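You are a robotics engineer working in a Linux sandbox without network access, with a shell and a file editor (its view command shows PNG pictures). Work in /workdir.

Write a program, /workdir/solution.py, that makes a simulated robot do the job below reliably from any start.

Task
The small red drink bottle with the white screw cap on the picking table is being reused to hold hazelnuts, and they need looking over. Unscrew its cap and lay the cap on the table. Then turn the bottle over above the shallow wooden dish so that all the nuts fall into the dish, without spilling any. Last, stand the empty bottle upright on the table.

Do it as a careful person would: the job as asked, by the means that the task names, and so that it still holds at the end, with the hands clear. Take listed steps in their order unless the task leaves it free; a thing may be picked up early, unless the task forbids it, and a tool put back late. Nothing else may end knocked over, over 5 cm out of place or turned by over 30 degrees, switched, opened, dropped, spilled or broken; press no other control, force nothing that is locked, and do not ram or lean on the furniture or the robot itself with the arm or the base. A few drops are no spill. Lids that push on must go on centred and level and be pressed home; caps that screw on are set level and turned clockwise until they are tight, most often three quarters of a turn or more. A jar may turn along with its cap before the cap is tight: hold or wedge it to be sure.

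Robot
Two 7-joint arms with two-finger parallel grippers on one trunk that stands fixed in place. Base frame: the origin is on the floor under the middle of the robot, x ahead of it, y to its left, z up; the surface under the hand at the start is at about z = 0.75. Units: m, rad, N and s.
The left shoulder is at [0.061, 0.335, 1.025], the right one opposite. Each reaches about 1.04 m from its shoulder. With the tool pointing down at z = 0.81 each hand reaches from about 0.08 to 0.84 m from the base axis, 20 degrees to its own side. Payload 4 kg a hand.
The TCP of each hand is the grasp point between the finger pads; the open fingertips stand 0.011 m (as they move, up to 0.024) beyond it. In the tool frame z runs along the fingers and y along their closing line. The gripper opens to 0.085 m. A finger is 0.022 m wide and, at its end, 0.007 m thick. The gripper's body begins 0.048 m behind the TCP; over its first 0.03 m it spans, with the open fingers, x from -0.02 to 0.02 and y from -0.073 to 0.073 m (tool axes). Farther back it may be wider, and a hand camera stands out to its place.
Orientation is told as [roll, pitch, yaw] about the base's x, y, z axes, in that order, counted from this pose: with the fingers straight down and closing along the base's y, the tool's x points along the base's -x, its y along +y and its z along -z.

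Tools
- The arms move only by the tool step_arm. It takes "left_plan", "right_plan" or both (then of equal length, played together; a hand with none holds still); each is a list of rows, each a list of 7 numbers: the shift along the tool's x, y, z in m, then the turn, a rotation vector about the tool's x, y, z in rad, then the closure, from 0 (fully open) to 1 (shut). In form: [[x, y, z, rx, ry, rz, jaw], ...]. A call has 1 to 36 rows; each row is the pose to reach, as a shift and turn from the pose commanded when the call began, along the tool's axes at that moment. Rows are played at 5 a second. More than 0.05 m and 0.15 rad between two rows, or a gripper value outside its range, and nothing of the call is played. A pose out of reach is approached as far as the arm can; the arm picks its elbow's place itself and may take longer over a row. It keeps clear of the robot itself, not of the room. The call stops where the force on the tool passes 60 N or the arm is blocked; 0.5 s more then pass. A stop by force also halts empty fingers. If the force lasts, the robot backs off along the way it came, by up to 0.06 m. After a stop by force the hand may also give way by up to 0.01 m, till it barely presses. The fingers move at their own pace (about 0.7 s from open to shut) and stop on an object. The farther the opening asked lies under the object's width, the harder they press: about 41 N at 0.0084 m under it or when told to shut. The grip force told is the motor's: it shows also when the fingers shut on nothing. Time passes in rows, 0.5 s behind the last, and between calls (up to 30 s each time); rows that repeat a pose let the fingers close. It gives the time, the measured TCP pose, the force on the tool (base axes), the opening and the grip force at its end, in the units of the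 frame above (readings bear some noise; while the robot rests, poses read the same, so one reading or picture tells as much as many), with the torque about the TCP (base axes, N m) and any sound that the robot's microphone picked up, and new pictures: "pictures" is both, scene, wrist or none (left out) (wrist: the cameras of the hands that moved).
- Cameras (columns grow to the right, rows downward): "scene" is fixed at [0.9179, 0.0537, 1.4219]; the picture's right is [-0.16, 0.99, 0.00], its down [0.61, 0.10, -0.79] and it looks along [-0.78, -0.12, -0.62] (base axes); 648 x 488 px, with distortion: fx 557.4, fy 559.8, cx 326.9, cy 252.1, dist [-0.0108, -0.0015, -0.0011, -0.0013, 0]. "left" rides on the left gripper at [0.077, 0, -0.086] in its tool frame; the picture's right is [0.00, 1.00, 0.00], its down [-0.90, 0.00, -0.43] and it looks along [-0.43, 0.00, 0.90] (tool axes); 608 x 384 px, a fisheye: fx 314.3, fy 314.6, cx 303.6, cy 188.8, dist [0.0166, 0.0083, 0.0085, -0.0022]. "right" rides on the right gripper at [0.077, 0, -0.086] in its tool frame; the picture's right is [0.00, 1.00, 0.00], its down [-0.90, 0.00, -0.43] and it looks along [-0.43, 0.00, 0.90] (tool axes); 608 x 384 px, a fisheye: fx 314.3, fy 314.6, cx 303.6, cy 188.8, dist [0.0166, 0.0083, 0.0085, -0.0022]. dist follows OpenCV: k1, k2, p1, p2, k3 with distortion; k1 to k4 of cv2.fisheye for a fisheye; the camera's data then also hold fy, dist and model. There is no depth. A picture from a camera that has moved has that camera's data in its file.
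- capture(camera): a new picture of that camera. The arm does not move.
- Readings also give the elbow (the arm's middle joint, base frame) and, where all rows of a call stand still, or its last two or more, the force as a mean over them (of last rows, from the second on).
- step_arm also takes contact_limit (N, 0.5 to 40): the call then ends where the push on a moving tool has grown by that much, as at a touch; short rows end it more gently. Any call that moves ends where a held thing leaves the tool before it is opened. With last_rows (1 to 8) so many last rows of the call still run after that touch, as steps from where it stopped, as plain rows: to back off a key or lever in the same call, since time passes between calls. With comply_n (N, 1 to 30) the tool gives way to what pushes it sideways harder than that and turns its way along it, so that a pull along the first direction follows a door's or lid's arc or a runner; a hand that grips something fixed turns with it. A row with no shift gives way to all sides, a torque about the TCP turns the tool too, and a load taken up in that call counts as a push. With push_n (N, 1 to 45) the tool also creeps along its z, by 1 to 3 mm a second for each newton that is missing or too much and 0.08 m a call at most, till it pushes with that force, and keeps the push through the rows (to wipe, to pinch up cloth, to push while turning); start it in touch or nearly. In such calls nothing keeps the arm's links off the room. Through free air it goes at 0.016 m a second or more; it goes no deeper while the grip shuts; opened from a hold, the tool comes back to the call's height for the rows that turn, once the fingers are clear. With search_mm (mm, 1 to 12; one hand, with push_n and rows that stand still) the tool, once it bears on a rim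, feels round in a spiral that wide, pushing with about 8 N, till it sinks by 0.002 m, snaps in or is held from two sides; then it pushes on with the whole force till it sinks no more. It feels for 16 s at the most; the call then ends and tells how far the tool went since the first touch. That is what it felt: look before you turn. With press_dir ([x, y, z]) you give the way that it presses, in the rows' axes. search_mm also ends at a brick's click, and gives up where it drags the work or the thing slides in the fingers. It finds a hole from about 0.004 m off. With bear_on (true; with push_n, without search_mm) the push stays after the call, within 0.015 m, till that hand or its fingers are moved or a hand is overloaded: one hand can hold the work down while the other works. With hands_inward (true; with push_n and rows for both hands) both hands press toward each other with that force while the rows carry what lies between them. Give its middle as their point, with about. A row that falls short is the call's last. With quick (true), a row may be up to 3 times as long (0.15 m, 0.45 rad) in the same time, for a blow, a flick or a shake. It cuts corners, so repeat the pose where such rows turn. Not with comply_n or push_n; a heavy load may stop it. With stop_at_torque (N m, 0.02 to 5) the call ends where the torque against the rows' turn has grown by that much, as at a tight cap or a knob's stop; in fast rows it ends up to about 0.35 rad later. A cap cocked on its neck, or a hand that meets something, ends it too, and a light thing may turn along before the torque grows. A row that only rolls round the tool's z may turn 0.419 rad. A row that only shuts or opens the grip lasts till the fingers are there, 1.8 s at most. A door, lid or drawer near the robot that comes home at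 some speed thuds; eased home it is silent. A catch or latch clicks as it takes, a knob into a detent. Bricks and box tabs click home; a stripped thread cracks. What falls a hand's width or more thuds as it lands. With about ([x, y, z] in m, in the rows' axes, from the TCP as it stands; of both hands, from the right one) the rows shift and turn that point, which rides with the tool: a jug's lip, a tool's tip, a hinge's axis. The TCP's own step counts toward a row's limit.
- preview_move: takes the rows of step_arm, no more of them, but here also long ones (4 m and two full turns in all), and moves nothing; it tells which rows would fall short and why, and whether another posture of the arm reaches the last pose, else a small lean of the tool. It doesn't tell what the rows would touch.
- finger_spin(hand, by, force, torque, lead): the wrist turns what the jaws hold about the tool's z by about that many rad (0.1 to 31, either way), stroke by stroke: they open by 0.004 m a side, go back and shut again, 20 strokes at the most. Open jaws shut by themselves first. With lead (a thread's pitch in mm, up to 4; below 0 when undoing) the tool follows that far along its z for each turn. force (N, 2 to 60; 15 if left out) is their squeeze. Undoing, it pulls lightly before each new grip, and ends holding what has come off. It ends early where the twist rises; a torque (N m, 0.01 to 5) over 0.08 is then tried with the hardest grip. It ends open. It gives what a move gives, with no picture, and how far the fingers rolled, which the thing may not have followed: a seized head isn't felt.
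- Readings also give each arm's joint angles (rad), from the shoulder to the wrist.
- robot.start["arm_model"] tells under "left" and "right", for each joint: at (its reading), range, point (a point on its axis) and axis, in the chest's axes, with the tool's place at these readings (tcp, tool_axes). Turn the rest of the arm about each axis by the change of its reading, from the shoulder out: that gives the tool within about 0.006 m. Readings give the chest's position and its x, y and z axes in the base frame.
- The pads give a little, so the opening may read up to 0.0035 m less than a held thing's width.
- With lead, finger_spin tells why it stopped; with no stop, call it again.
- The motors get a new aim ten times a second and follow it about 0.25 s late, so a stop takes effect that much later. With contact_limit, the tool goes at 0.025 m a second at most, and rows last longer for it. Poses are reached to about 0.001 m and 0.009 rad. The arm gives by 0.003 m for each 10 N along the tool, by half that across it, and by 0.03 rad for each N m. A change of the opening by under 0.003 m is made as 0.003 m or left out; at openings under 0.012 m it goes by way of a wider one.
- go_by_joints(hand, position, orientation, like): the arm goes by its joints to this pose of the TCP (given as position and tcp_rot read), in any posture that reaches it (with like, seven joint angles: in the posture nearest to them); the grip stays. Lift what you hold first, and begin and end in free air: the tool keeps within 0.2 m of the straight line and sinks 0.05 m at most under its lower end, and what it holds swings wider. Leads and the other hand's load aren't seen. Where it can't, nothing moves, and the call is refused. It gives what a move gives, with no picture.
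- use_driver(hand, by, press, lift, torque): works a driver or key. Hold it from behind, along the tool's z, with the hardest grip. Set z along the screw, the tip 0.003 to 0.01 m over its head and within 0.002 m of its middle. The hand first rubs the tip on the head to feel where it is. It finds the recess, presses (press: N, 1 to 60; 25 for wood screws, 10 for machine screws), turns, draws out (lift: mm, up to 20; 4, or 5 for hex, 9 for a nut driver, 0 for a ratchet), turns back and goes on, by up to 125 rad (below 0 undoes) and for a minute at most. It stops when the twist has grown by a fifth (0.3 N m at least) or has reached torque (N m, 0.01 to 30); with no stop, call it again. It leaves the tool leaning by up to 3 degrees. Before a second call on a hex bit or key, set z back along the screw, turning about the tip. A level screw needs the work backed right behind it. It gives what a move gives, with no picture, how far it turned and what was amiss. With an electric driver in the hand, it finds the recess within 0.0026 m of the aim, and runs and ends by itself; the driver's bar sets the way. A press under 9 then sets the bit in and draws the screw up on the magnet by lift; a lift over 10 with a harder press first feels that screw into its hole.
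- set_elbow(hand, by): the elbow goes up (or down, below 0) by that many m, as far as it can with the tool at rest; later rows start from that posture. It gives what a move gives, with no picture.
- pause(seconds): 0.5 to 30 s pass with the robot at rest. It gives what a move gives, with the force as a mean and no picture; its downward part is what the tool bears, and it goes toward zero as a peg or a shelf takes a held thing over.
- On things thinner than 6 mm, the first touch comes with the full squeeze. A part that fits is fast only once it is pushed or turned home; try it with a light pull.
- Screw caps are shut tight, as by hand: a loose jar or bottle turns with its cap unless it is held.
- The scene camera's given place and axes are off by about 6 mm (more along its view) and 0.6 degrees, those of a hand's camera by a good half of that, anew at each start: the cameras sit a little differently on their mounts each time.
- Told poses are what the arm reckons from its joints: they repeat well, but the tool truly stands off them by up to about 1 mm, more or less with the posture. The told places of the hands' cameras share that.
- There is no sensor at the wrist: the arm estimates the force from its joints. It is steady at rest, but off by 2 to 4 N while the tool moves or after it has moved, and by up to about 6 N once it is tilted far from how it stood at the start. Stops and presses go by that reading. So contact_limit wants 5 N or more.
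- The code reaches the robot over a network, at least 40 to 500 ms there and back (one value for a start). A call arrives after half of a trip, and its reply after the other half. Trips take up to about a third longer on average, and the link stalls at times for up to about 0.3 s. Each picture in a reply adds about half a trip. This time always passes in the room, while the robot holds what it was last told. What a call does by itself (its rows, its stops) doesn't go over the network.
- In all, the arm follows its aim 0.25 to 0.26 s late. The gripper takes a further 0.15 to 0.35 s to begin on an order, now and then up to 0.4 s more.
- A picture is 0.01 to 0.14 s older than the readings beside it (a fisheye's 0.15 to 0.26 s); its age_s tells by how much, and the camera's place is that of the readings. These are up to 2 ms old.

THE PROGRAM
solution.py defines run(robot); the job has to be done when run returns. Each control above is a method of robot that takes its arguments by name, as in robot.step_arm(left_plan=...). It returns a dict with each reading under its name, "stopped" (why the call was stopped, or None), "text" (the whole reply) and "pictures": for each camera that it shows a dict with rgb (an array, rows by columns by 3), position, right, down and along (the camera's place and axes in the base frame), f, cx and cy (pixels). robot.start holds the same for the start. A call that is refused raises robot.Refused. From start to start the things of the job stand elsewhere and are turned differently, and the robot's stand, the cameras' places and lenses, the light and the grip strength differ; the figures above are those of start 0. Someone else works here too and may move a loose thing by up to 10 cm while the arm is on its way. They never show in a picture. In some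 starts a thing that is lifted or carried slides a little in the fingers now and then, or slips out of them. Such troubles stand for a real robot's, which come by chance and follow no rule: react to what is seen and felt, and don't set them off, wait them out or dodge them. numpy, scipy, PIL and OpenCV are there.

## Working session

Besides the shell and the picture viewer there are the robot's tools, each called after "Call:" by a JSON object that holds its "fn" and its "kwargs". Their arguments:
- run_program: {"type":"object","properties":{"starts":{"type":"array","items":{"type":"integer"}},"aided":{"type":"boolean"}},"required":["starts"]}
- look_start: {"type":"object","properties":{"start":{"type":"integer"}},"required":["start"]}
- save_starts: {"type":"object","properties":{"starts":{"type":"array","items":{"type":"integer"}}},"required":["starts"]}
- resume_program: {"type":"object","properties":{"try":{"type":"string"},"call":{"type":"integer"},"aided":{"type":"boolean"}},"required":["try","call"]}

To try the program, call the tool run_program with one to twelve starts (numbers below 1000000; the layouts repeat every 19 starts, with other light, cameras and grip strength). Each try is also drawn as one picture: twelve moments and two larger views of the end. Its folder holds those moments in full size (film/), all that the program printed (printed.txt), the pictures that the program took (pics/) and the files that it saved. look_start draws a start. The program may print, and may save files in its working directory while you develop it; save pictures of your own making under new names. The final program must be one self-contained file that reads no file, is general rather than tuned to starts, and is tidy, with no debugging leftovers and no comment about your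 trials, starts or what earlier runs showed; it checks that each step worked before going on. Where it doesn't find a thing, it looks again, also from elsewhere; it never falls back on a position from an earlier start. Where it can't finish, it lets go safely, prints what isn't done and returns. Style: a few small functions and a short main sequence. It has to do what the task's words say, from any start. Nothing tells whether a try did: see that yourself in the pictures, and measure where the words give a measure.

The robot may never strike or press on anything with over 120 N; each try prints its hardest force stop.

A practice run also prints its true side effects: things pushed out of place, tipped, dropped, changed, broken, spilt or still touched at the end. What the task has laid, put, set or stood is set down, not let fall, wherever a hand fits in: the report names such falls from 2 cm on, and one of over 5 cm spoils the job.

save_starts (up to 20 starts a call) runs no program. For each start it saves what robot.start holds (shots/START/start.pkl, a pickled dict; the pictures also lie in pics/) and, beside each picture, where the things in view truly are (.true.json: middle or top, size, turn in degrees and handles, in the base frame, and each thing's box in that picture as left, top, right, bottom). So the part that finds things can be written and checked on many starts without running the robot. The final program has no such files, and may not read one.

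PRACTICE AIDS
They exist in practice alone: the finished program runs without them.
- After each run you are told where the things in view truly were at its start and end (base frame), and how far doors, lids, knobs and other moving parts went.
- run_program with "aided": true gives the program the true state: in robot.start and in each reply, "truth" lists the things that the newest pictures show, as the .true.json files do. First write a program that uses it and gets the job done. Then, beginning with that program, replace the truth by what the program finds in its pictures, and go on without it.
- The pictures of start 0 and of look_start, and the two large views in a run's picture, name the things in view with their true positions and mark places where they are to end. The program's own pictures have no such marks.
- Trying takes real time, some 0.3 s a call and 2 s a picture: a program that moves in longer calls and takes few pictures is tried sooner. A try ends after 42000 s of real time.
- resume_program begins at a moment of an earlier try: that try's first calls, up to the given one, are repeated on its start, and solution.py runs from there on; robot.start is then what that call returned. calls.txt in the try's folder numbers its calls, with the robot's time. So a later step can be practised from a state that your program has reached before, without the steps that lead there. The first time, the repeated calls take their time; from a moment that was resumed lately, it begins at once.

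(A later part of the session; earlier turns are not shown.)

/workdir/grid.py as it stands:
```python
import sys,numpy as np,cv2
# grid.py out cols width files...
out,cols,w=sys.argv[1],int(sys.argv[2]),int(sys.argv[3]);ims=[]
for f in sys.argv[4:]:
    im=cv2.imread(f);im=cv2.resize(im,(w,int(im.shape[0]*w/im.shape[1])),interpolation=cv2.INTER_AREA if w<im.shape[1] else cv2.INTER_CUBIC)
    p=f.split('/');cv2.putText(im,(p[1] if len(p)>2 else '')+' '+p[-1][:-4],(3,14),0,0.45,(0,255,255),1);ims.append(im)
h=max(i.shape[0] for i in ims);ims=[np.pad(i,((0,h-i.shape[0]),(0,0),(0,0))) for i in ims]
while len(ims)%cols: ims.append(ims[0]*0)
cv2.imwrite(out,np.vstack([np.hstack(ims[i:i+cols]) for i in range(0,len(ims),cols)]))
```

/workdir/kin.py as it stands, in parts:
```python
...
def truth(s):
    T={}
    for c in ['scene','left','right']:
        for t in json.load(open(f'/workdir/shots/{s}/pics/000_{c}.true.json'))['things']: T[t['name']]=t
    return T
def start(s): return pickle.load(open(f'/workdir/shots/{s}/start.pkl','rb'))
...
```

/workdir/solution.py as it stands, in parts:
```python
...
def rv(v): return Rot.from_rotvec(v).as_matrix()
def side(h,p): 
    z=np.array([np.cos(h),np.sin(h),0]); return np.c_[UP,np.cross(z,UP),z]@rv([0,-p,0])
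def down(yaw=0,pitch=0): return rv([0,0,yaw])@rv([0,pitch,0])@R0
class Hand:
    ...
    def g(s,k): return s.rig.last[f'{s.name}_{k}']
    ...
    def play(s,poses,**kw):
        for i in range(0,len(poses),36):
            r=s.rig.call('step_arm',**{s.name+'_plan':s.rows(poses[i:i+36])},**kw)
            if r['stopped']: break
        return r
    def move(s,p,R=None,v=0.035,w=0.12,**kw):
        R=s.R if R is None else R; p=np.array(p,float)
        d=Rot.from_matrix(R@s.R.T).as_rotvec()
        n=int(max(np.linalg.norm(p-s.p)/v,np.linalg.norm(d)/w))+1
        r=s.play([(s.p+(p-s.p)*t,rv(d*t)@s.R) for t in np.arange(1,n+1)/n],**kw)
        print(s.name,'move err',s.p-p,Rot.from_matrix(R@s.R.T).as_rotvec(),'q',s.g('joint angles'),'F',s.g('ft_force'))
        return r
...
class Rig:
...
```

View /workdir/view/a.png

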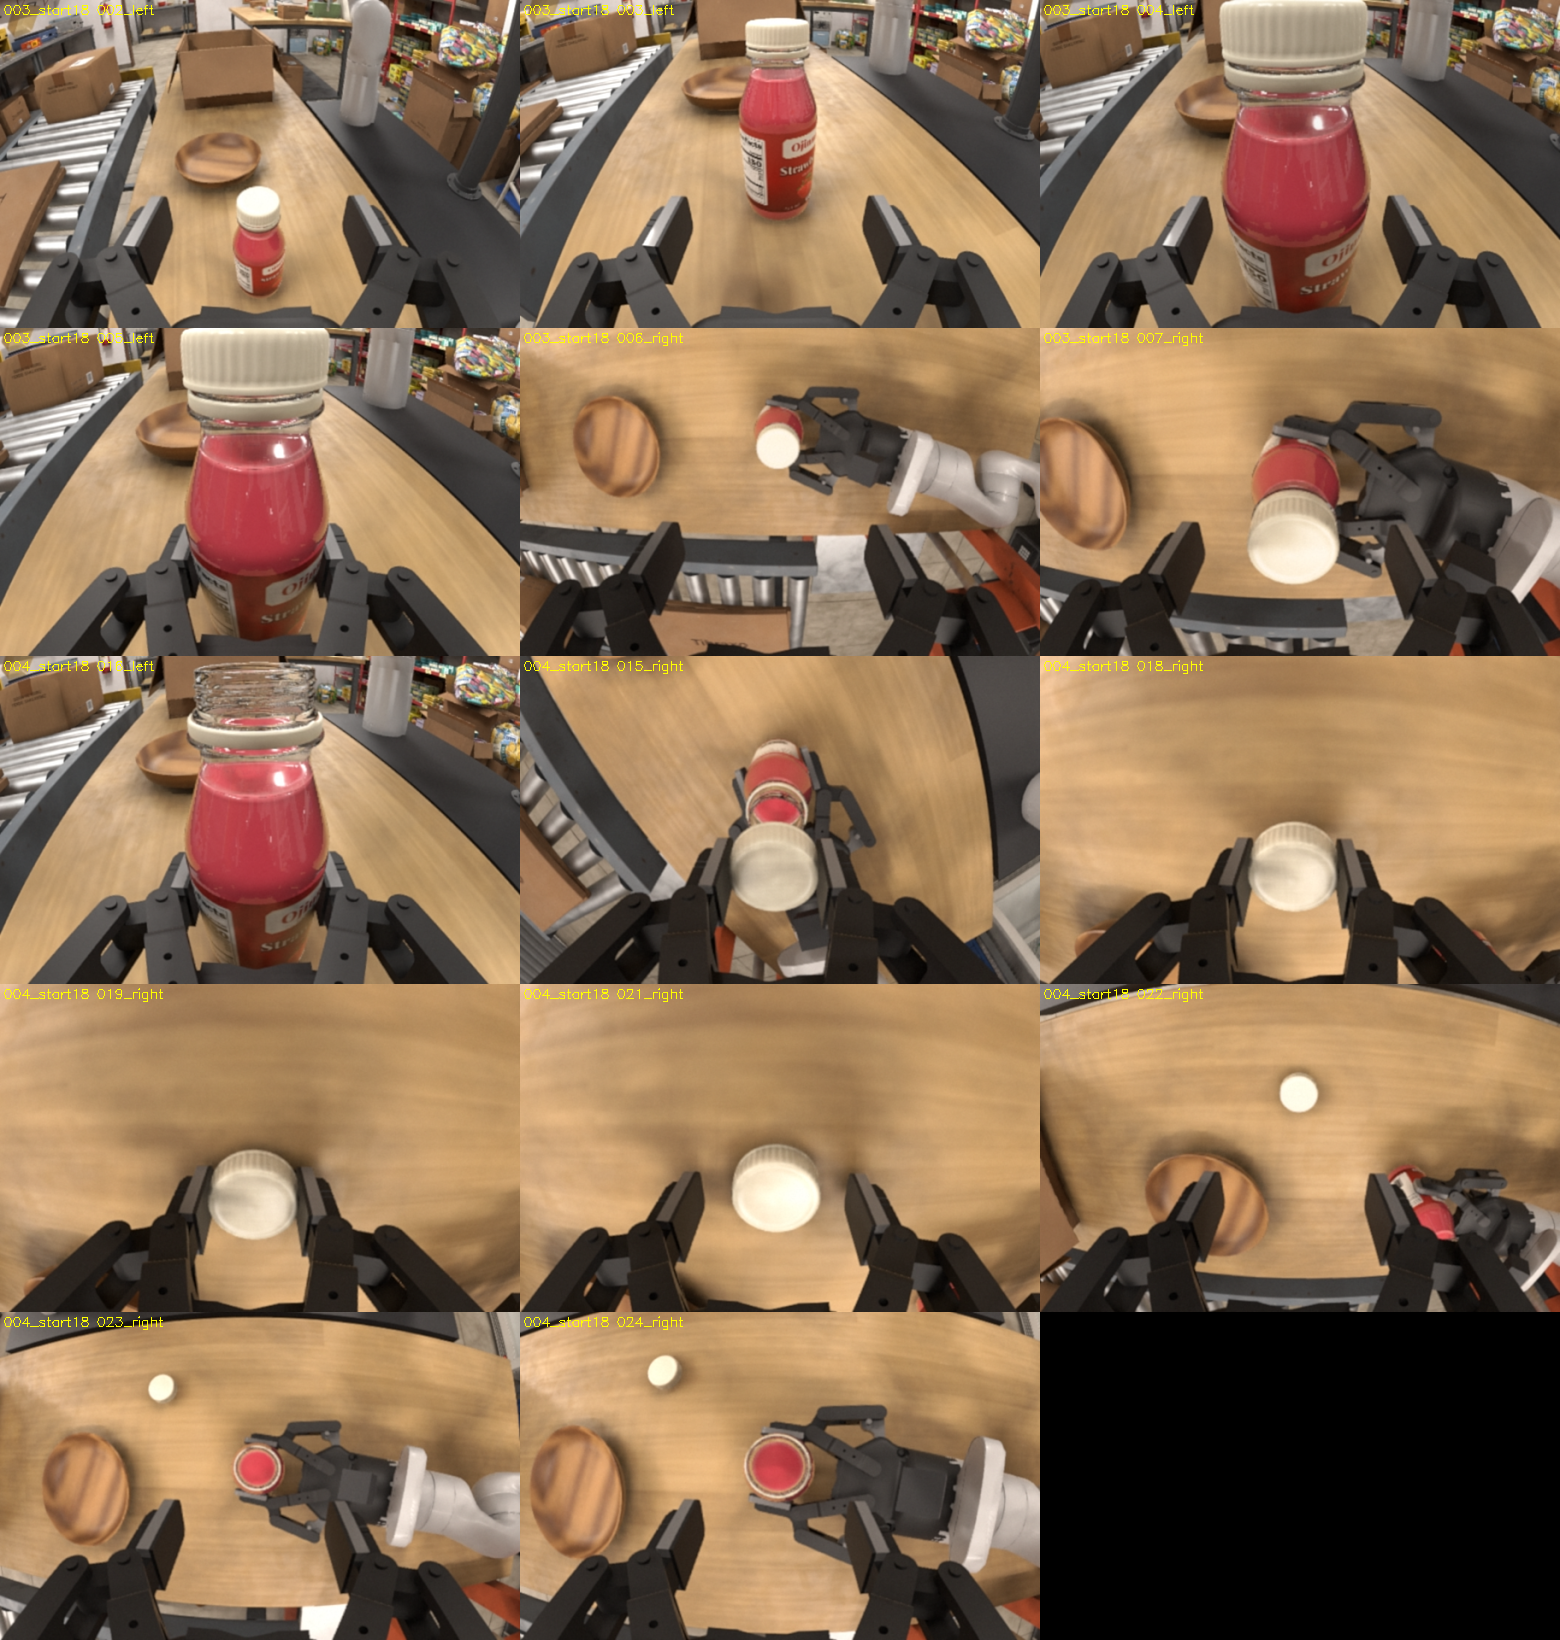

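```bash
cd /workdir; tail -3 runs/004_start18/calls.txt; cat >> devlib.txt <<'E'
def ring(r,h,n=12): a=np.arange(n)*2*np.pi/n; return np.c_[r*np.cos(a),r*np.sin(a),np.full(n,h)]
BOT=np.vstack([ring(r,h) for r,h in [(.019,0),(.019,-.01),(.021,-.02),(.021,-.03),(.024,-.04),(.027,-.05),(.028,-.06),(.028,-.07),(.028,-.08),(.028,-.1),(.028,-.12),(.028,-.148)]])
def box(lo,hi,n=4): return np.stack(np.meshgrid(*[np.linspace(a,b,n) for a,b in zip(lo,hi)]),-1).reshape(-1,3)
HAND=np.vstack([box([-.012,-.04,-.03],[.012,.04,.022]),box([-.02,-.068,-.09],[.02,.068,-.03]),box([.055,-.022,-.11],[.1,.022,-.065]),box([0,-.047,-.2],[.085,.047,-.15])]+[ring(.048,-h) for h in (.1,.15,.2,.25,.3,.35)])
def floor(P,d):
    r=np.linalg.norm(P[:,:2]-d[:2],axis=1)
    return np.interp(r,[0,.04,.06,.075,.09,.095],[.759,.76,.769,.781,.781,.75])
E
cat > exp.txt <<'E'
def run(robot):
    rig=Rig(robot); L=Hand(rig,'left'); Rr=Hand(rig,'right'); L.jaw=1; Rr.jaw=0
    d=np.array([0.448,-0.17,0.75])
    R=down(0,0.2); cam=R@[0.077,0,-0.086]
    Rr.move(np.array([0.42,-0.3,1.15])-cam,R)
    R=rv([0.5,0,0])@down(0,0.445); cam=R@[0.077,0,-0.086]
    Rr.move(np.array([0.448,-0.33,1.06])-cam,R,pictures='wrist')
    mouth=L.R.T@(np.array([0.415,0.092,0.898])-L.p); B=L.R.T
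    pts=np.vstack([HAND-mouth,BOT@B.T])
    def pose(roll):
        pitch=np.interp(roll,[0,60,110,180],[10,25,25,5])
        R=side(np.radians(-90),np.radians(pitch))@rv([0,0,-np.radians(roll)])
        ax=R@B[:,2]; u=ax*[1,1,0]
        m=d-0.02*u; m[2]=0
        P=pts@R.T+m; m[2]=(floor(P,d)-P[:,2]).max()+0.006
        return m-R@mouth,R,m,np.degrees(np.arccos(ax[2]))
    L.move(L.p+[0,0,0.04]); print(rig.last['text'])
    p,R,m,t=pose(40); L.move(p+[0,0,0.02],R,v=0.025,pictures='both')
    prev=40
    for roll in (70,90,100,110,120,130,140,155,180):
        r=L.play([pose(a)[:2] for a in np.linspace(prev,roll,int((roll-prev)/1.5))],pictures='both'); prev=roll
        robot.capture(camera='right')
        print(roll,pose(roll)[2:],L.p-pose(roll)[0],L.g('joint angles'),L.g('ft_force'),[l for l in r['text'].split('\n') if not l.startswith(('left','right','chest'))])
    for t in rig.T.values(): print(t)
E
cat devlib.txt exp.txt > solution.py
```

```text
16 69.5 s step_arm
17 72.0 s step_arm
18 73.5 s step_arm
```

Call:
{"fn": "resume_program", "kwargs": {"try": "004_start18", "call": 18, "aided": true}}

```text
start 18: the program ran to its end; ended at 112 s after 22 calls; force stops 0; side effects: smoothie bottle tipped; smoothie bottle is still touched; picture: runs/005_start18/film.png
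truly, at the start (base frame, m): smoothie bottle middle [0.415, 0.092, 0.824], turned -138.0 degrees; picking table top [0.4, -0.14, 0.75], turned 90.0 degrees; walnut dish middle [0.448, -0.17, 0.765], turned -20.0 degrees; lid middle [0.415, 0.092, 0.894], turned -138.0 degrees; cafe order carton right flap middle [0.4, -0.439, 0.862], turned to 250.1 degrees (shut 0.0, open 190.0)
truly, at the end (base frame, m): smoothie bottle middle [0.449, -0.195, 0.866], turned -50.0 degrees; picking table top [0.4, -0.14, 0.75], turned 90.0 degrees; walnut dish middle [0.448, -0.17, 0.765], turned -20.0 degrees; cafe order carton right flap middle [0.4, -0.439, 0.862], turned to 250.1 degrees (shut 0.0, open 190.0); lid middle [0.299, -0.049, 0.757], turned -138.0 degrees; cafe order carton front flap middle [0.551, -0.63, 0.867], turned to 250.1 degrees (shut 0.0, open 190.0); cafe order carton middle [0.4, -0.63, 0.835], turned 90.0 degrees; cafe order carton rear flap middle [0.249, -0.63, 0.867], turned to 250.1 degrees (shut 0.0, open 190.0)
truly, parts that move: cafe order carton right flap turns from 0 (shut) to 190 (open) degrees: 250.1 at the start, 250.1 to 250.1 on the way, 250.1 at the end; cafe order carton front flap turns from 0 (shut) to 190 (open) degrees: 250.1 at the start, 250.1 to 250.1 on the way, 250.1 at the end; cafe order carton rear flap turns from 0 (shut) to 190 (open) degrees: 250.1 at the start, 250.1 to 250.1 on the way, 250.1 at the end
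2.054, -0.738, -0.717, 0.829] [1.6, -1.8, -3.5] ['time: 94.1']
110 (array([ 0.4295, -0.1761,  0.801 ]), np.float64(103.21612144761825)) [ 0.0003  0.0002 -0.    ] [-0.066, 1.916, -1.606, 2.026, -0.768, -0.702, 0.668] [0.4, -0.8, -4.7] ['time: 96.5']
120 (array([ 0.431 , -0.177 ,  0.7922]), np.float64(112.7997770651025)) [-0.0001  0.0001  0.0005] [-0.077, 1.929, -1.595, 2.011, -0.721, -0.649, 0.48] [1.2, -2.3, -2.6] ['time: 98.9']
130 (array([ 0.4329, -0.1776,  0.7857]), np.float64(122.491817200553)) [ 0.0004 -0.0005 -0.0007] [-0.098, 1.95, -1.595, 1.976, -0.738, -0.571, 0.356] [1.1, -1.8, -4.0] ['time: 101.2']
140 (array([ 0.4353, -0.1777,  0.7891]), np.float64(132.19970389098623)) [0.0002 0.0002 0.0006] [-0.117, 1.948, -1.606, 1.955, -0.763, -0.508, 0.218] [1.4, -2.1, -4.2] ['time: 103.6']
155 (array([ 0.4397, -0.1773,  0.7927]), np.float64(146.47205152274785)) [-0.      0.0005 -0.0004] [-0.152, 1.962, -1.618, 1.906, -0.85, -0.403, 0.068] [1.8, -2.2, -3.3] ['time: 106.8']
180 (array([ 0.448 , -0.1753,  0.7951]), np.float64(164.64114030345206)) [0.0005 0.0001 0.0002] [-0.209, 1.934, -1.557, 1.791, -1.168, -0.157, -0.044] [0.6, -2.4, -3.1] ['time: 111.4']
{'name': 'smoothie bottle', 'centre': [0.449, -0.195, 0.866], 'size': [0.056, 0.056, 0.148], 'yaw': -50.0, 'tilt': 164, 'foot_top_z': [0.784, 0.948]}
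{'name': 'picking table', 'top': [0.4, -0.14, 0.75], 'size': [1.44, 0.4], 'yaw': 90.0}
{'name': 'walnut dish', 'centre': [0.448, -0.17, 0.765], 'size': [0.17, 0.166, 0.031], 'yaw': -20.0, 'tilt': 0, 'foot_top_z': [0.75, 0.781]}
{'name': 'lid', 'centre': [0.299, -0.049, 0.757], 'size': [0.041, 0.041, 0.015], 'yaw': -138.0, 'tilt': 0, 'foot_top_z': [0.75, 0.765]}
{'name': 'cafe order carton right flap', 'centre': [0.4, -0.439, 0.862], 'handles': [[0.4, -0.421, 0.814]], 'moves': 'turns', 'axis': [-1.0, 0.0, 0.0], 'pivot': [0.4, -0.46, 0.921], 'now': 250.1, 'shut_open': [0.0, 190.0]}
{'name': 'cafe order carton front flap', 'centre': [0.551, -0.63, 0.867], 'handles': [[0.569, -0.63, 0.819]], 'moves': 'turns', 'axis': [0.0, 1.0, 0.0], 'pivot': [0.53, -0.63, 0.926], 'now': 250.1, 'shut_open': [0.0, 190.0]}
{'name': 'cafe order carton', 'centre': [0.4, -0.63, 0.835], 'size': [0.34, 0.26, 0.17], 'yaw': 90.0, 'tilt': 0, 'foot_top_z': [0.75, 0.92]}
{'name': 'cafe order carton rear flap', 'centre': [0.249, -0.63, 0.867], 'handles': [[0.231, -0.63, 0.819]], 'moves': 'turns', 'axis': [0.0, -1.0, 0.0], 'pivot': [0.27, -0.63, 0.926], 'now': 250.1, 'shut_open': [0.0, 190.0]}
```

```bash
cd /workdir; grep -E "^[0-9]+ \(|move err" runs/005_start18/printed.txt | cut -c1-230| head -8; python3 grid.py view/a.png 3 500 $(ls runs/005_start18/pics/*_right.png | tail -9) $(ls runs/005_start18/pics/*_left.png | tail -3)
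```

```text
right move err [-0.0019 -0.001  -0.0018] [-0.0069  0.003   0.0034] q [-0.471, 0.571, -0.934, 1.319, 0.363, 1.646, 2.714] F [0.2, 0.1, -1.8]
right move err [ 0.      0.0011 -0.0001] [ 0.0042 -0.0048 -0.0035] q [-0.621, 0.972, -1.084, 1.271, 0.236, 1.63, 2.887] F [1.8, -0.8, -1.7]
left move err [0. 0. 0.] [-0.0012 -0.0011 -0.0001] q [-0.672, 1.319, -0.777, 1.908, -0.693, 0.829, 2.576] F [2.1, -1.6, -4.6]
left move err [ 0.0006 -0.0008 -0.0001] [ 0.0019  0.004  -0.0031] q [-0.206, 1.911, -1.693, 2.065, -0.946, -0.654, 2.063] F [0.5, -2.3, -3.7]
70 (array([ 0.4295, -0.1704,  0.8643]), np.float64(67.5906316516869)) [-0.0005  0.001  -0.    ] [-0.14, 1.92, -1.628, 2.1, -0.82, -0.738, 1.405] [0.6, -0.3, -2.8] ['time: 87.9']
90 (array([ 0.4283, -0.1733,  0.8235]), np.float64(85.62304319319027)) [0.0005 0.0003 0.0002] [-0.099, 1.925, -1.592, 2.073, -0.747, -0.723, 0.997] [0.4, -2.2, -4.7] ['time: 91.7']
100 (array([ 0.4286, -0.1747,  0.81  ]), np.float64(94.50237819776395)) [-0.0008 -0.0005 -0.0005] [-0.079, 1.929, -1.595, 2.054, -0.738, -0.717, 0.829] [1.6, -1.8, -3.5] ['time: 94.1']
110 (array([ 0.4295, -0.1761,  0.801 ]), np.float64(103.21612144761825)) [ 0.0003  0.0002 -0.    ] [-0.066, 1.916, -1.606, 2.026, -0.768, -0.702, 0.668] [0.4, -0.8, -4.7] ['time: 96.5']
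```

View /workdir/view/a.png

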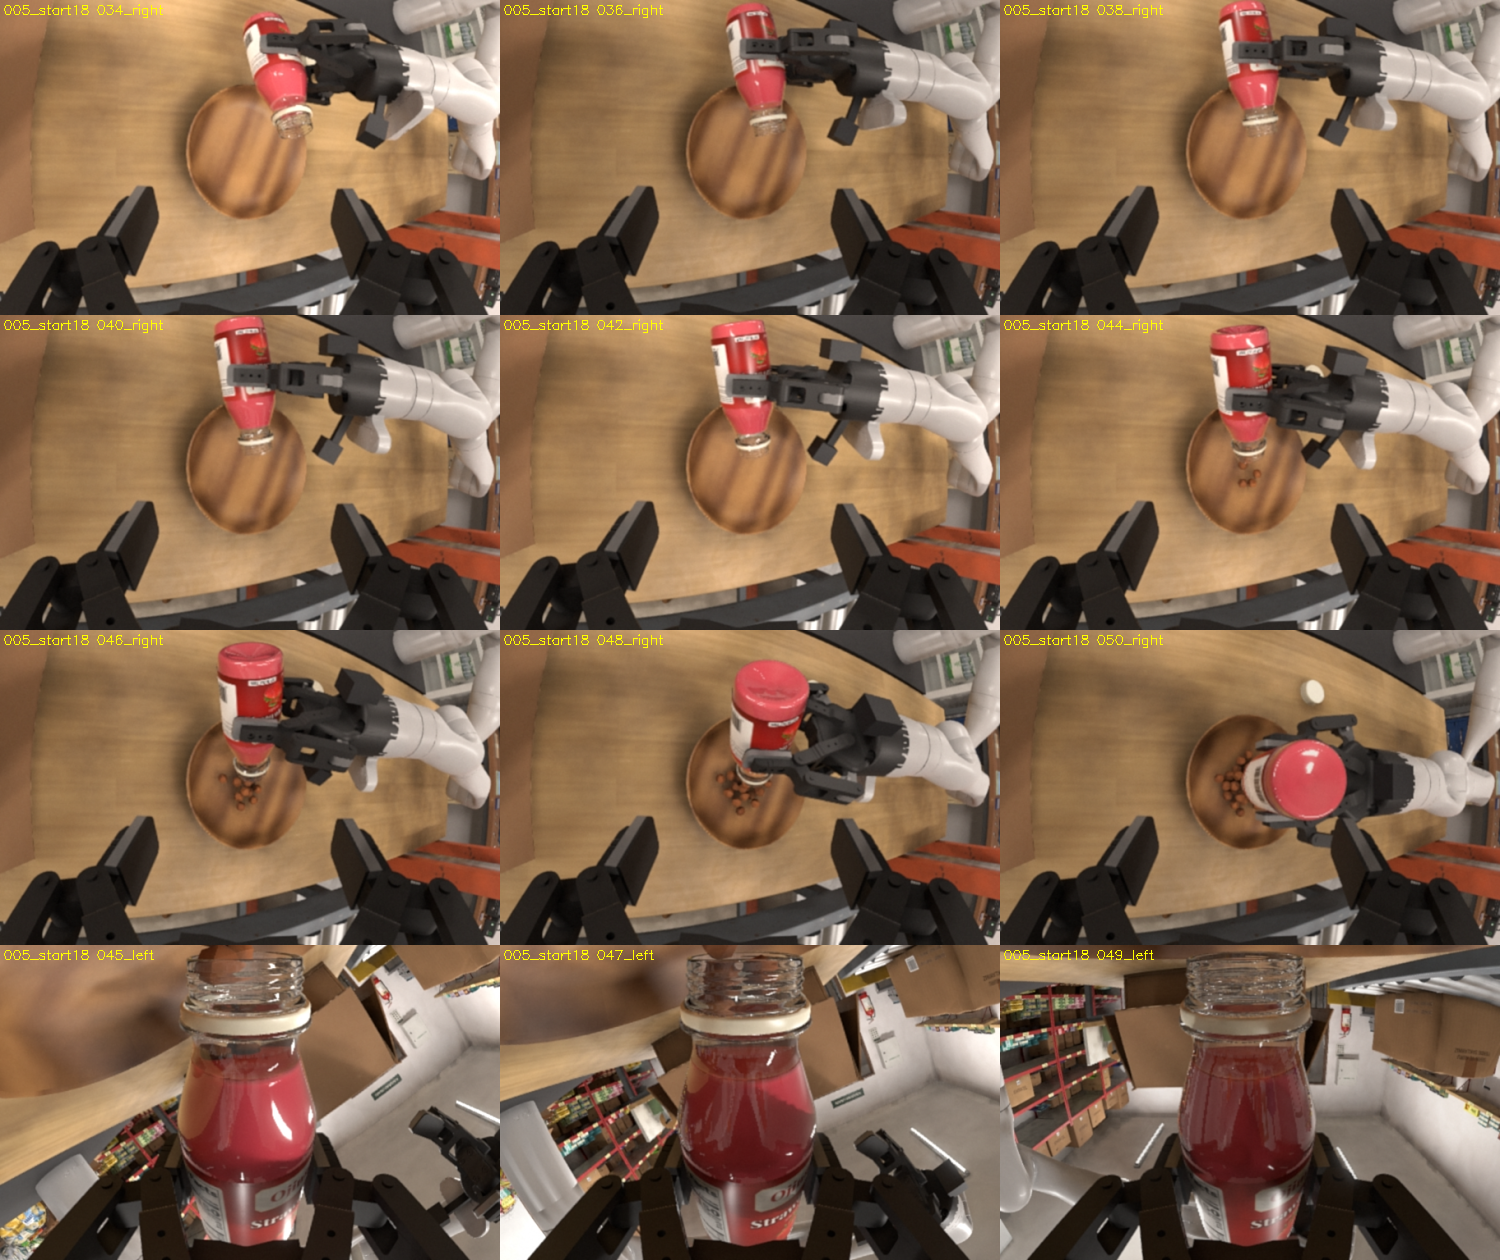

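```bash
cd /workdir; tail -1 runs/005_start18/calls.txt; cat > exp.txt <<'E'
def extra(r): return [l for l in r['text'].split('\n') if not l.startswith(('left','right','chest'))]
def run(robot):
    rig=Rig(robot); L=Hand(rig,'left'); Rr=Hand(rig,'right'); L.jaw=1; Rr.jaw=0
    d=np.array([0.448,-0.17,0.75])
    p0,R0_=L.p.copy(),L.R.copy(); pr,RR=Rr.p.copy(),Rr.R.copy()
    def count():
        L.move(L.p+[0,0,0.03],v=0.01); robot.capture(camera='right')
        L.move(L.p+[0,0,0.03],L.R@rv([0,0,2.0]))
        L.move(L.p+[0.05,0.2,0.0])
        R=down(0,0.3); Rr.move(np.array([0.42,-0.17,0.93])-R@[0.077,0,-0.086],R,pictures='wrist')
        Rr.move(pr,RR)
    count()
    L.move(p0+[0,0,0.06],R0_@rv([0,0,2.0])); L.move(p0+[0,0,0.03],R0_@rv([0,0.2,0]))
    p,R=L.p.copy(),L.R.copy()
    r=L.play([(p+[0,0,z],R) for z in [0.04,0.04,0,0]*5],quick=True); print(extra(r))
    count()
    r=L.play([(L.p+[0,0,z],L.R) for z in [0.06,0.06,0,0]*3],quick=True); print(extra(r))
E
cat devlib.txt exp.txt > solution.py
```

```text
40 111.8 s capture
```

Call:
{"fn": "resume_program", "kwargs": {"try": "005_start18", "call": 40, "aided": true}}

```text
start 18: the program ran to its end; ended at 149 s after 16 calls; force stops 0; side effects: smoothie bottle tipped; smoothie bottle is still touched; picture: runs/006_start18/film.png
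truly, at the start (base frame, m): smoothie bottle middle [0.415, 0.092, 0.824], turned -138.0 degrees; picking table top [0.4, -0.14, 0.75], turned 90.0 degrees; walnut dish middle [0.448, -0.17, 0.765], turned -20.0 degrees; lid middle [0.415, 0.092, 0.894], turned -138.0 degrees; cafe order carton right flap middle [0.4, -0.439, 0.862], turned to 250.1 degrees (shut 0.0, open 190.0)
truly, at the end (base frame, m): smoothie bottle middle [0.509, 0.006, 0.974], turned -92.0 degrees; picking table top [0.4, -0.14, 0.75], turned 90.0 degrees; walnut dish middle [0.448, -0.17, 0.765], turned -20.0 degrees; cafe order carton right flap middle [0.4, -0.439, 0.862], turned to 250.1 degrees (shut 0.0, open 190.0); lid middle [0.299, -0.049, 0.757], turned -138.0 degrees; cafe order carton front flap middle [0.551, -0.63, 0.867], turned to 250.1 degrees (shut 0.0, open 190.0); cafe order carton middle [0.4, -0.63, 0.835], turned 90.0 degrees; cafe order carton rear flap middle [0.249, -0.63, 0.867], turned to 250.1 degrees (shut 0.0, open 190.0)
truly, parts that move: cafe order carton right flap turns from 0 (shut) to 190 (open) degrees: 250.1 at the start, 250.1 to 250.1 on the way, 250.1 at the end; cafe order carton front flap turns from 0 (shut) to 190 (open) degrees: 250.1 at the start, 250.1 to 250.1 on the way, 250.1 at the end; cafe order carton rear flap turns from 0 (shut) to 190 (open) degrees: 250.1 at the start, 250.1 to 250.1 on the way, 250.1 at the end
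left move err [-0.0005 -0.0001  0.0004] [-0.001   0.0002 -0.001 ] q [-0.201, 1.906, -1.62, 1.817, -1.154, -0.218, -0.101] F [1.4, -2.1, -2.4]
left move err [ 0.0003 -0.0003 -0.0003] [ 0.0008 -0.0069  0.0045] q [-0.199, 1.688, -1.47, 1.827, -0.199, -0.073, 0.756] F [2.1, -2.6, -3.6]
left move err [-0.0002  0.0008  0.0008] [0.    0.001 0.001] q [-0.663, 1.567, -1.333, 1.855, -0.257, 0.391, 0.805] F [1.5, -2.8, -1.9]
right move err [ 0.0008 -0.0001 -0.0007] [-0.0029  0.005   0.0029] q [-0.136, 0.929, -0.813, 1.522, 0.506, 1.222, 2.367] F [1.0, 1.3, -1.2]
right move err [-0.0002 -0.0006  0.0011] [0.0027 0.0047 0.0035] q [-0.623, 0.965, -1.079, 1.274, 0.232, 1.628, 2.885] F [1.8, -0.8, -3.9]
left move err [-0.0002 -0.0006 -0.0004] [ 0.0009 -0.0028 -0.0001] q [-0.199, 1.698, -1.475, 1.829, -0.248, -0.082, 0.815] F [1.0, -2.9, -2.8]
left move err [ 0.0003  0.0007 -0.0001] [-0.003   0.005   0.0008] q [-0.155, 1.801, -1.703, 1.822, -1.237, -0.482, -0.138] F [0.6, -2.4, -3.2]
['time: 134.4']
left move err [-0.0002  0.0002 -0.0035] [-0.0081 -0.0043 -0.0017] q [-0.15, 1.738, -1.731, 1.826, -1.281, -0.506, -0.166] F [-0.2, -1.0, -9.5]
left move err [-0.0004 -0.0001  0.0028] [0.0102 0.003  0.0013] q [-0.161, 1.342, -1.375, 1.824, -0.953, -0.073, 1.196] F [0.8, -0.8, -2.7]
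left move err [ 0.     -0.0004  0.    ] [0. 0. 0.] q [-0.56, 1.091, -1.068, 1.871, -0.829, 0.527, 1.094] F [0.9, -2.4, -3.6]
right move err [ 0.0005 -0.0001 -0.0003] [ 0.0048 -0.004  -0.0045] q [-0.129, 0.932, -0.81, 1.511, 0.506, 1.237, 2.372] F [1.6, -1.3, -0.8]
right move err [-0.001  -0.0008  0.0002] [-0.0033  0.0105  0.0024] q [-0.632, 0.963, -1.082, 1.283, 0.232, 1.618, 2.892] F [1.3, -0.6, -3.0]
['time: 148.9']
```

```bash
cd /workdir; ls runs/006_start18/pics/*.png; python3 grid.py view/a.png 2 760 runs/006_start18/pics/*_right.png
```

```text
runs/006_start18/pics/056_right.png
runs/006_start18/pics/059_right.png
runs/006_start18/pics/063_right.png
runs/006_start18/pics/070_right.png
runs/006_start18/pics/074_right.png
```

View /workdir/view/a.png

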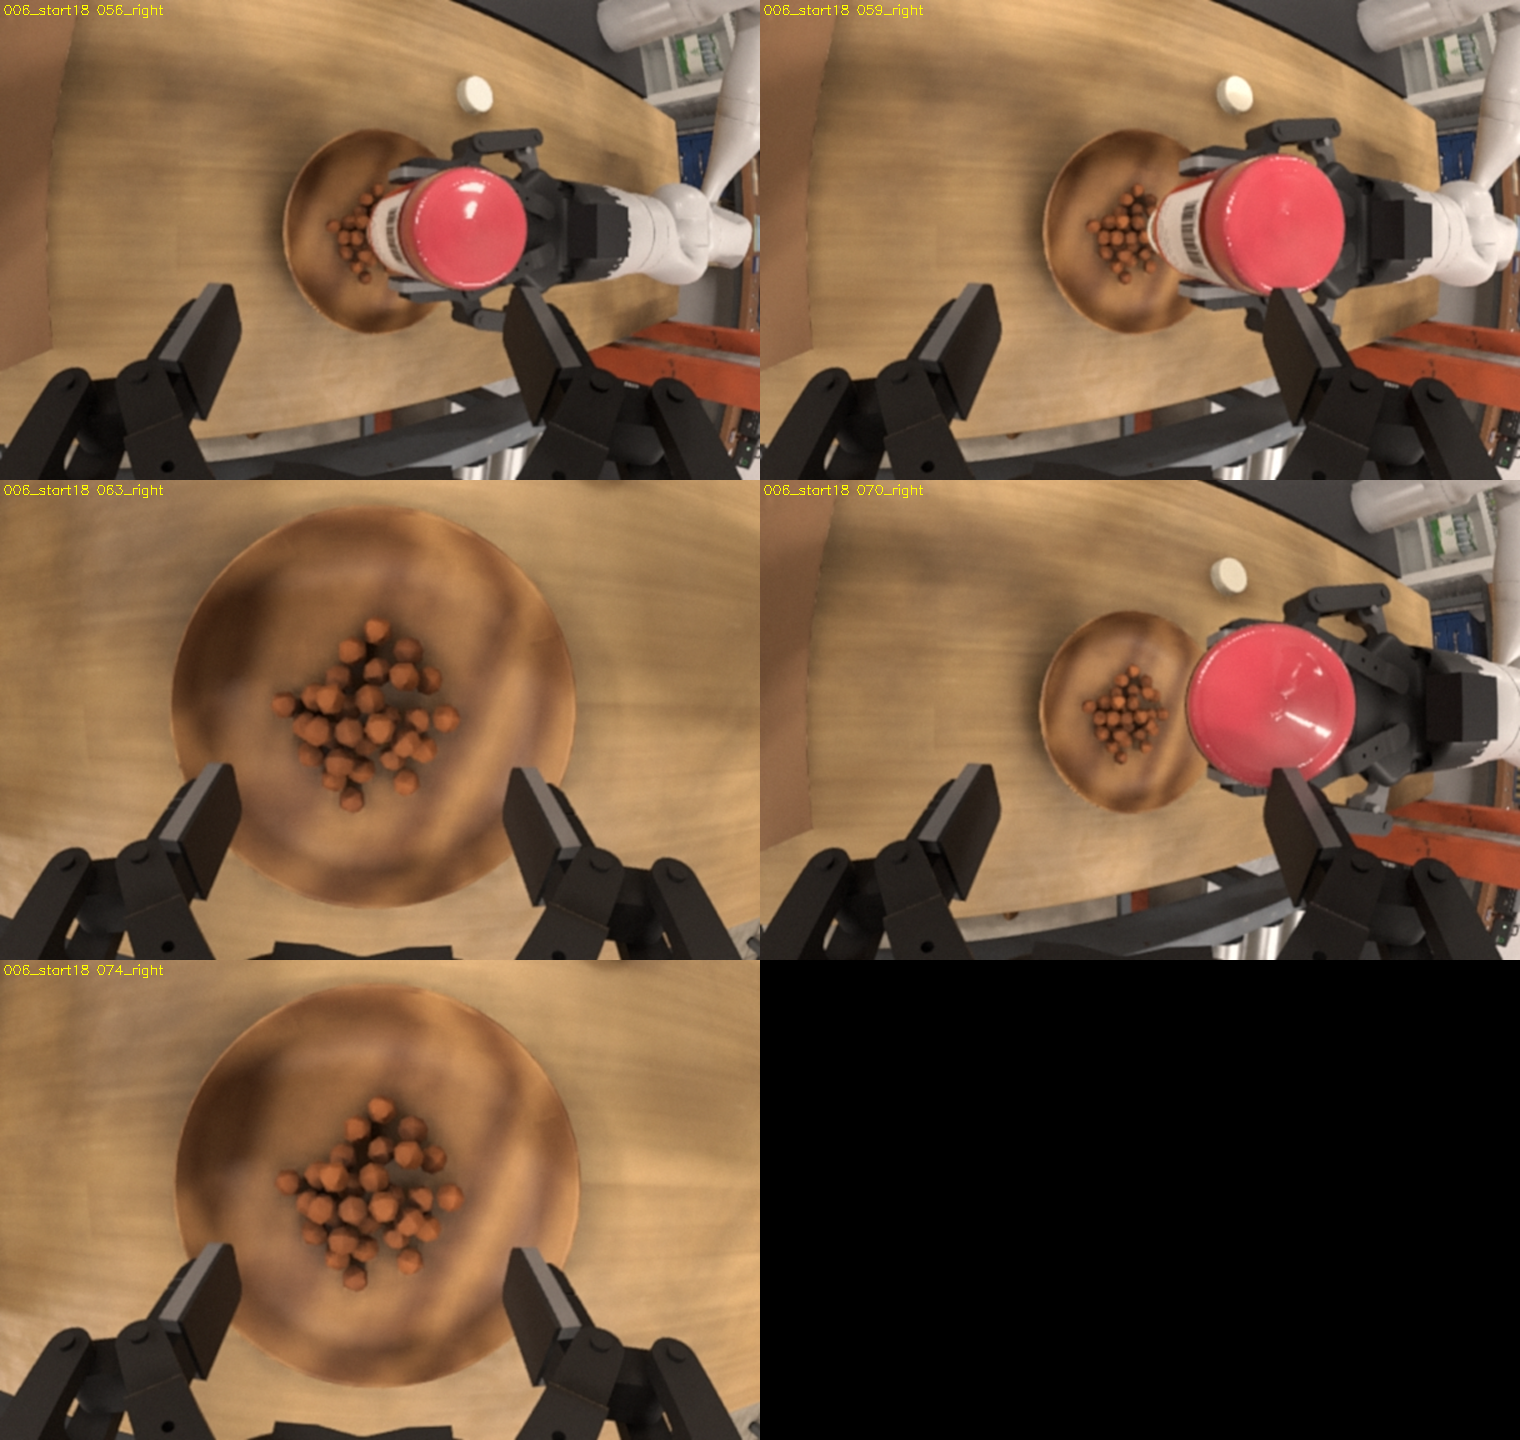

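Call:
{"fn": "save_starts", "kwargs": {"starts": [19,20,21,22,23,24,25,26,27,28,29,30,31,32,33,34,35,36,37,38]}}

```text
shots/19: start.pkl, pics/000_scene.true.json, pics/000_right.true.json, pics/000_left.true.json
shots/20: start.pkl, pics/000_scene.true.json, pics/000_right.true.json, pics/000_left.true.json
shots/21: start.pkl, pics/000_scene.true.json, pics/000_right.true.json, pics/000_left.true.json
shots/22: start.pkl, pics/000_scene.true.json, pics/000_right.true.json, pics/000_left.true.json
shots/23: start.pkl, pics/000_scene.true.json, pics/000_right.true.json, pics/000_left.true.json
shots/24: start.pkl, pics/000_scene.true.json, pics/000_right.true.json, pics/000_left.true.json
shots/25: start.pkl, pics/000_scene.true.json, pics/000_right.true.json, pics/000_left.true.json
shots/26: start.pkl, pics/000_scene.true.json, pics/000_right.true.json, pics/000_left.true.json
shots/27: start.pkl, pics/000_scene.true.json, pics/000_right.true.json, pics/000_left.true.json
shots/28: start.pkl, pics/000_scene.true.json, pics/000_right.true.json, pics/000_left.true.json
shots/29: start.pkl, pics/000_scene.true.json, pics/000_right.true.json, pics/000_left.true.json
shots/30: start.pkl, pics/000_scene.true.json, pics/000_right.true.json, pics/000_left.true.json
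shots/31: start.pkl, pics/000_scene.true.json, pics/000_right.true.json, pics/000_left.true.json
shots/32: start.pkl, pics/000_scene.true.json, pics/000_right.true.json, pics/000_left.true.json
shots/33: start.pkl, pics/000_scene.true.json, pics/000_right.true.json, pics/000_left.true.json
shots/34: start.pkl, pics/000_scene.true.json, pics/000_right.true.json, pics/000_left.true.json
shots/35: start.pkl, pics/000_scene.true.json, pics/000_right.true.json, pics/000_left.true.json
shots/36: start.pkl, pics/000_scene.true.json, pics/000_right.true.json, pics/000_left.true.json
shots/37: start.pkl, pics/000_scene.true.json, pics/000_right.true.json, pics/000_left.true.json
shots/38: start.pkl, pics/000_scene.true.json, pics/000_right.true.json, pics/000_left.true.json
```

Call:
{"fn": "save_starts", "kwargs": {"starts": [39,40,41,42,43,44,45,46,47,48,49,50,51,52,53,54,55,56,57,58]}}

```text
shots/39: start.pkl, pics/000_scene.true.json, pics/000_right.true.json, pics/000_left.true.json
shots/40: start.pkl, pics/000_scene.true.json, pics/000_right.true.json, pics/000_left.true.json
shots/41: start.pkl, pics/000_scene.true.json, pics/000_right.true.json, pics/000_left.true.json
shots/42: start.pkl, pics/000_scene.true.json, pics/000_right.true.json, pics/000_left.true.json
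shots/43: start.pkl, pics/000_scene.true.json, pics/000_right.true.json, pics/000_left.true.json
shots/44: start.pkl, pics/000_scene.true.json, pics/000_right.true.json, pics/000_left.true.json
shots/45: start.pkl, pics/000_scene.true.json, pics/000_right.true.json, pics/000_left.true.json
shots/46: start.pkl, pics/000_scene.true.json, pics/000_right.true.json, pics/000_left.true.json
shots/47: start.pkl, pics/000_scene.true.json, pics/000_right.true.json, pics/000_left.true.json
shots/48: start.pkl, pics/000_scene.true.json, pics/000_right.true.json, pics/000_left.true.json
shots/49: start.pkl, pics/000_scene.true.json, pics/000_right.true.json, pics/000_left.true.json
shots/50: start.pkl, pics/000_scene.true.json, pics/000_right.true.json, pics/000_left.true.json
shots/51: start.pkl, pics/000_scene.true.json, pics/000_right.true.json, pics/000_left.true.json
shots/52: start.pkl, pics/000_scene.true.json, pics/000_right.true.json, pics/000_left.true.json
shots/53: start.pkl, pics/000_scene.true.json, pics/000_right.true.json, pics/000_left.true.json
shots/54: start.pkl, pics/000_scene.true.json, pics/000_right.true.json, pics/000_left.true.json
shots/55: start.pkl, pics/000_scene.true.json, pics/000_right.true.json, pics/000_left.true.json
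shots/56: start.pkl, pics/000_scene.true.json, pics/000_right.true.json, pics/000_left.true.json
shots/57: start.pkl, pics/000_scene.true.json, pics/000_right.true.json, pics/000_left.true.json
shots/58: start.pkl, pics/000_scene.true.json, pics/000_right.true.json, pics/000_left.true.json
```

```bash
cd /workdir
python3 - <<'E'
import sys; sys.path.insert(0,'/workdir')
from kin import *
import cv2
for s in range(19,59):
    a,b=truth(s),truth(s%19)
    if a['smoothie bottle']['centre']!=b['smoothie bottle']['centre'] or a['walnut dish']['centre']!=b['walnut dish']['centre']: print(s,a['smoothie bottle']['centre'],b['smoothie bottle']['centre'])
ims=[cv2.resize(start(s)['pictures']['left']['rgb'],(200,126),interpolation=cv2.INTER_AREA) for s in range(19,59)]
cv2.imwrite('view/a.png',np.vstack([np.hstack(ims[i:i+8]) for i in range(0,40,8)])[...,::-1])
print([ (start(s)['pictures']['left']['rgb'].shape[:2],round(start(s)['pictures']['left']['f'])) for s in range(0,59,4)])
E
```

```text
[((384, 608), 314), ((384, 608), 314), ((384, 608), 314), ((384, 608), 314), ((384, 608), 314), ((384, 608), 314), ((384, 608), 314), ((384, 608), 314), ((384, 608), 314), ((384, 608), 314), ((384, 608), 314), ((384, 608), 314), ((384, 608), 314), ((384, 608), 314), ((384, 608), 314)]
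```

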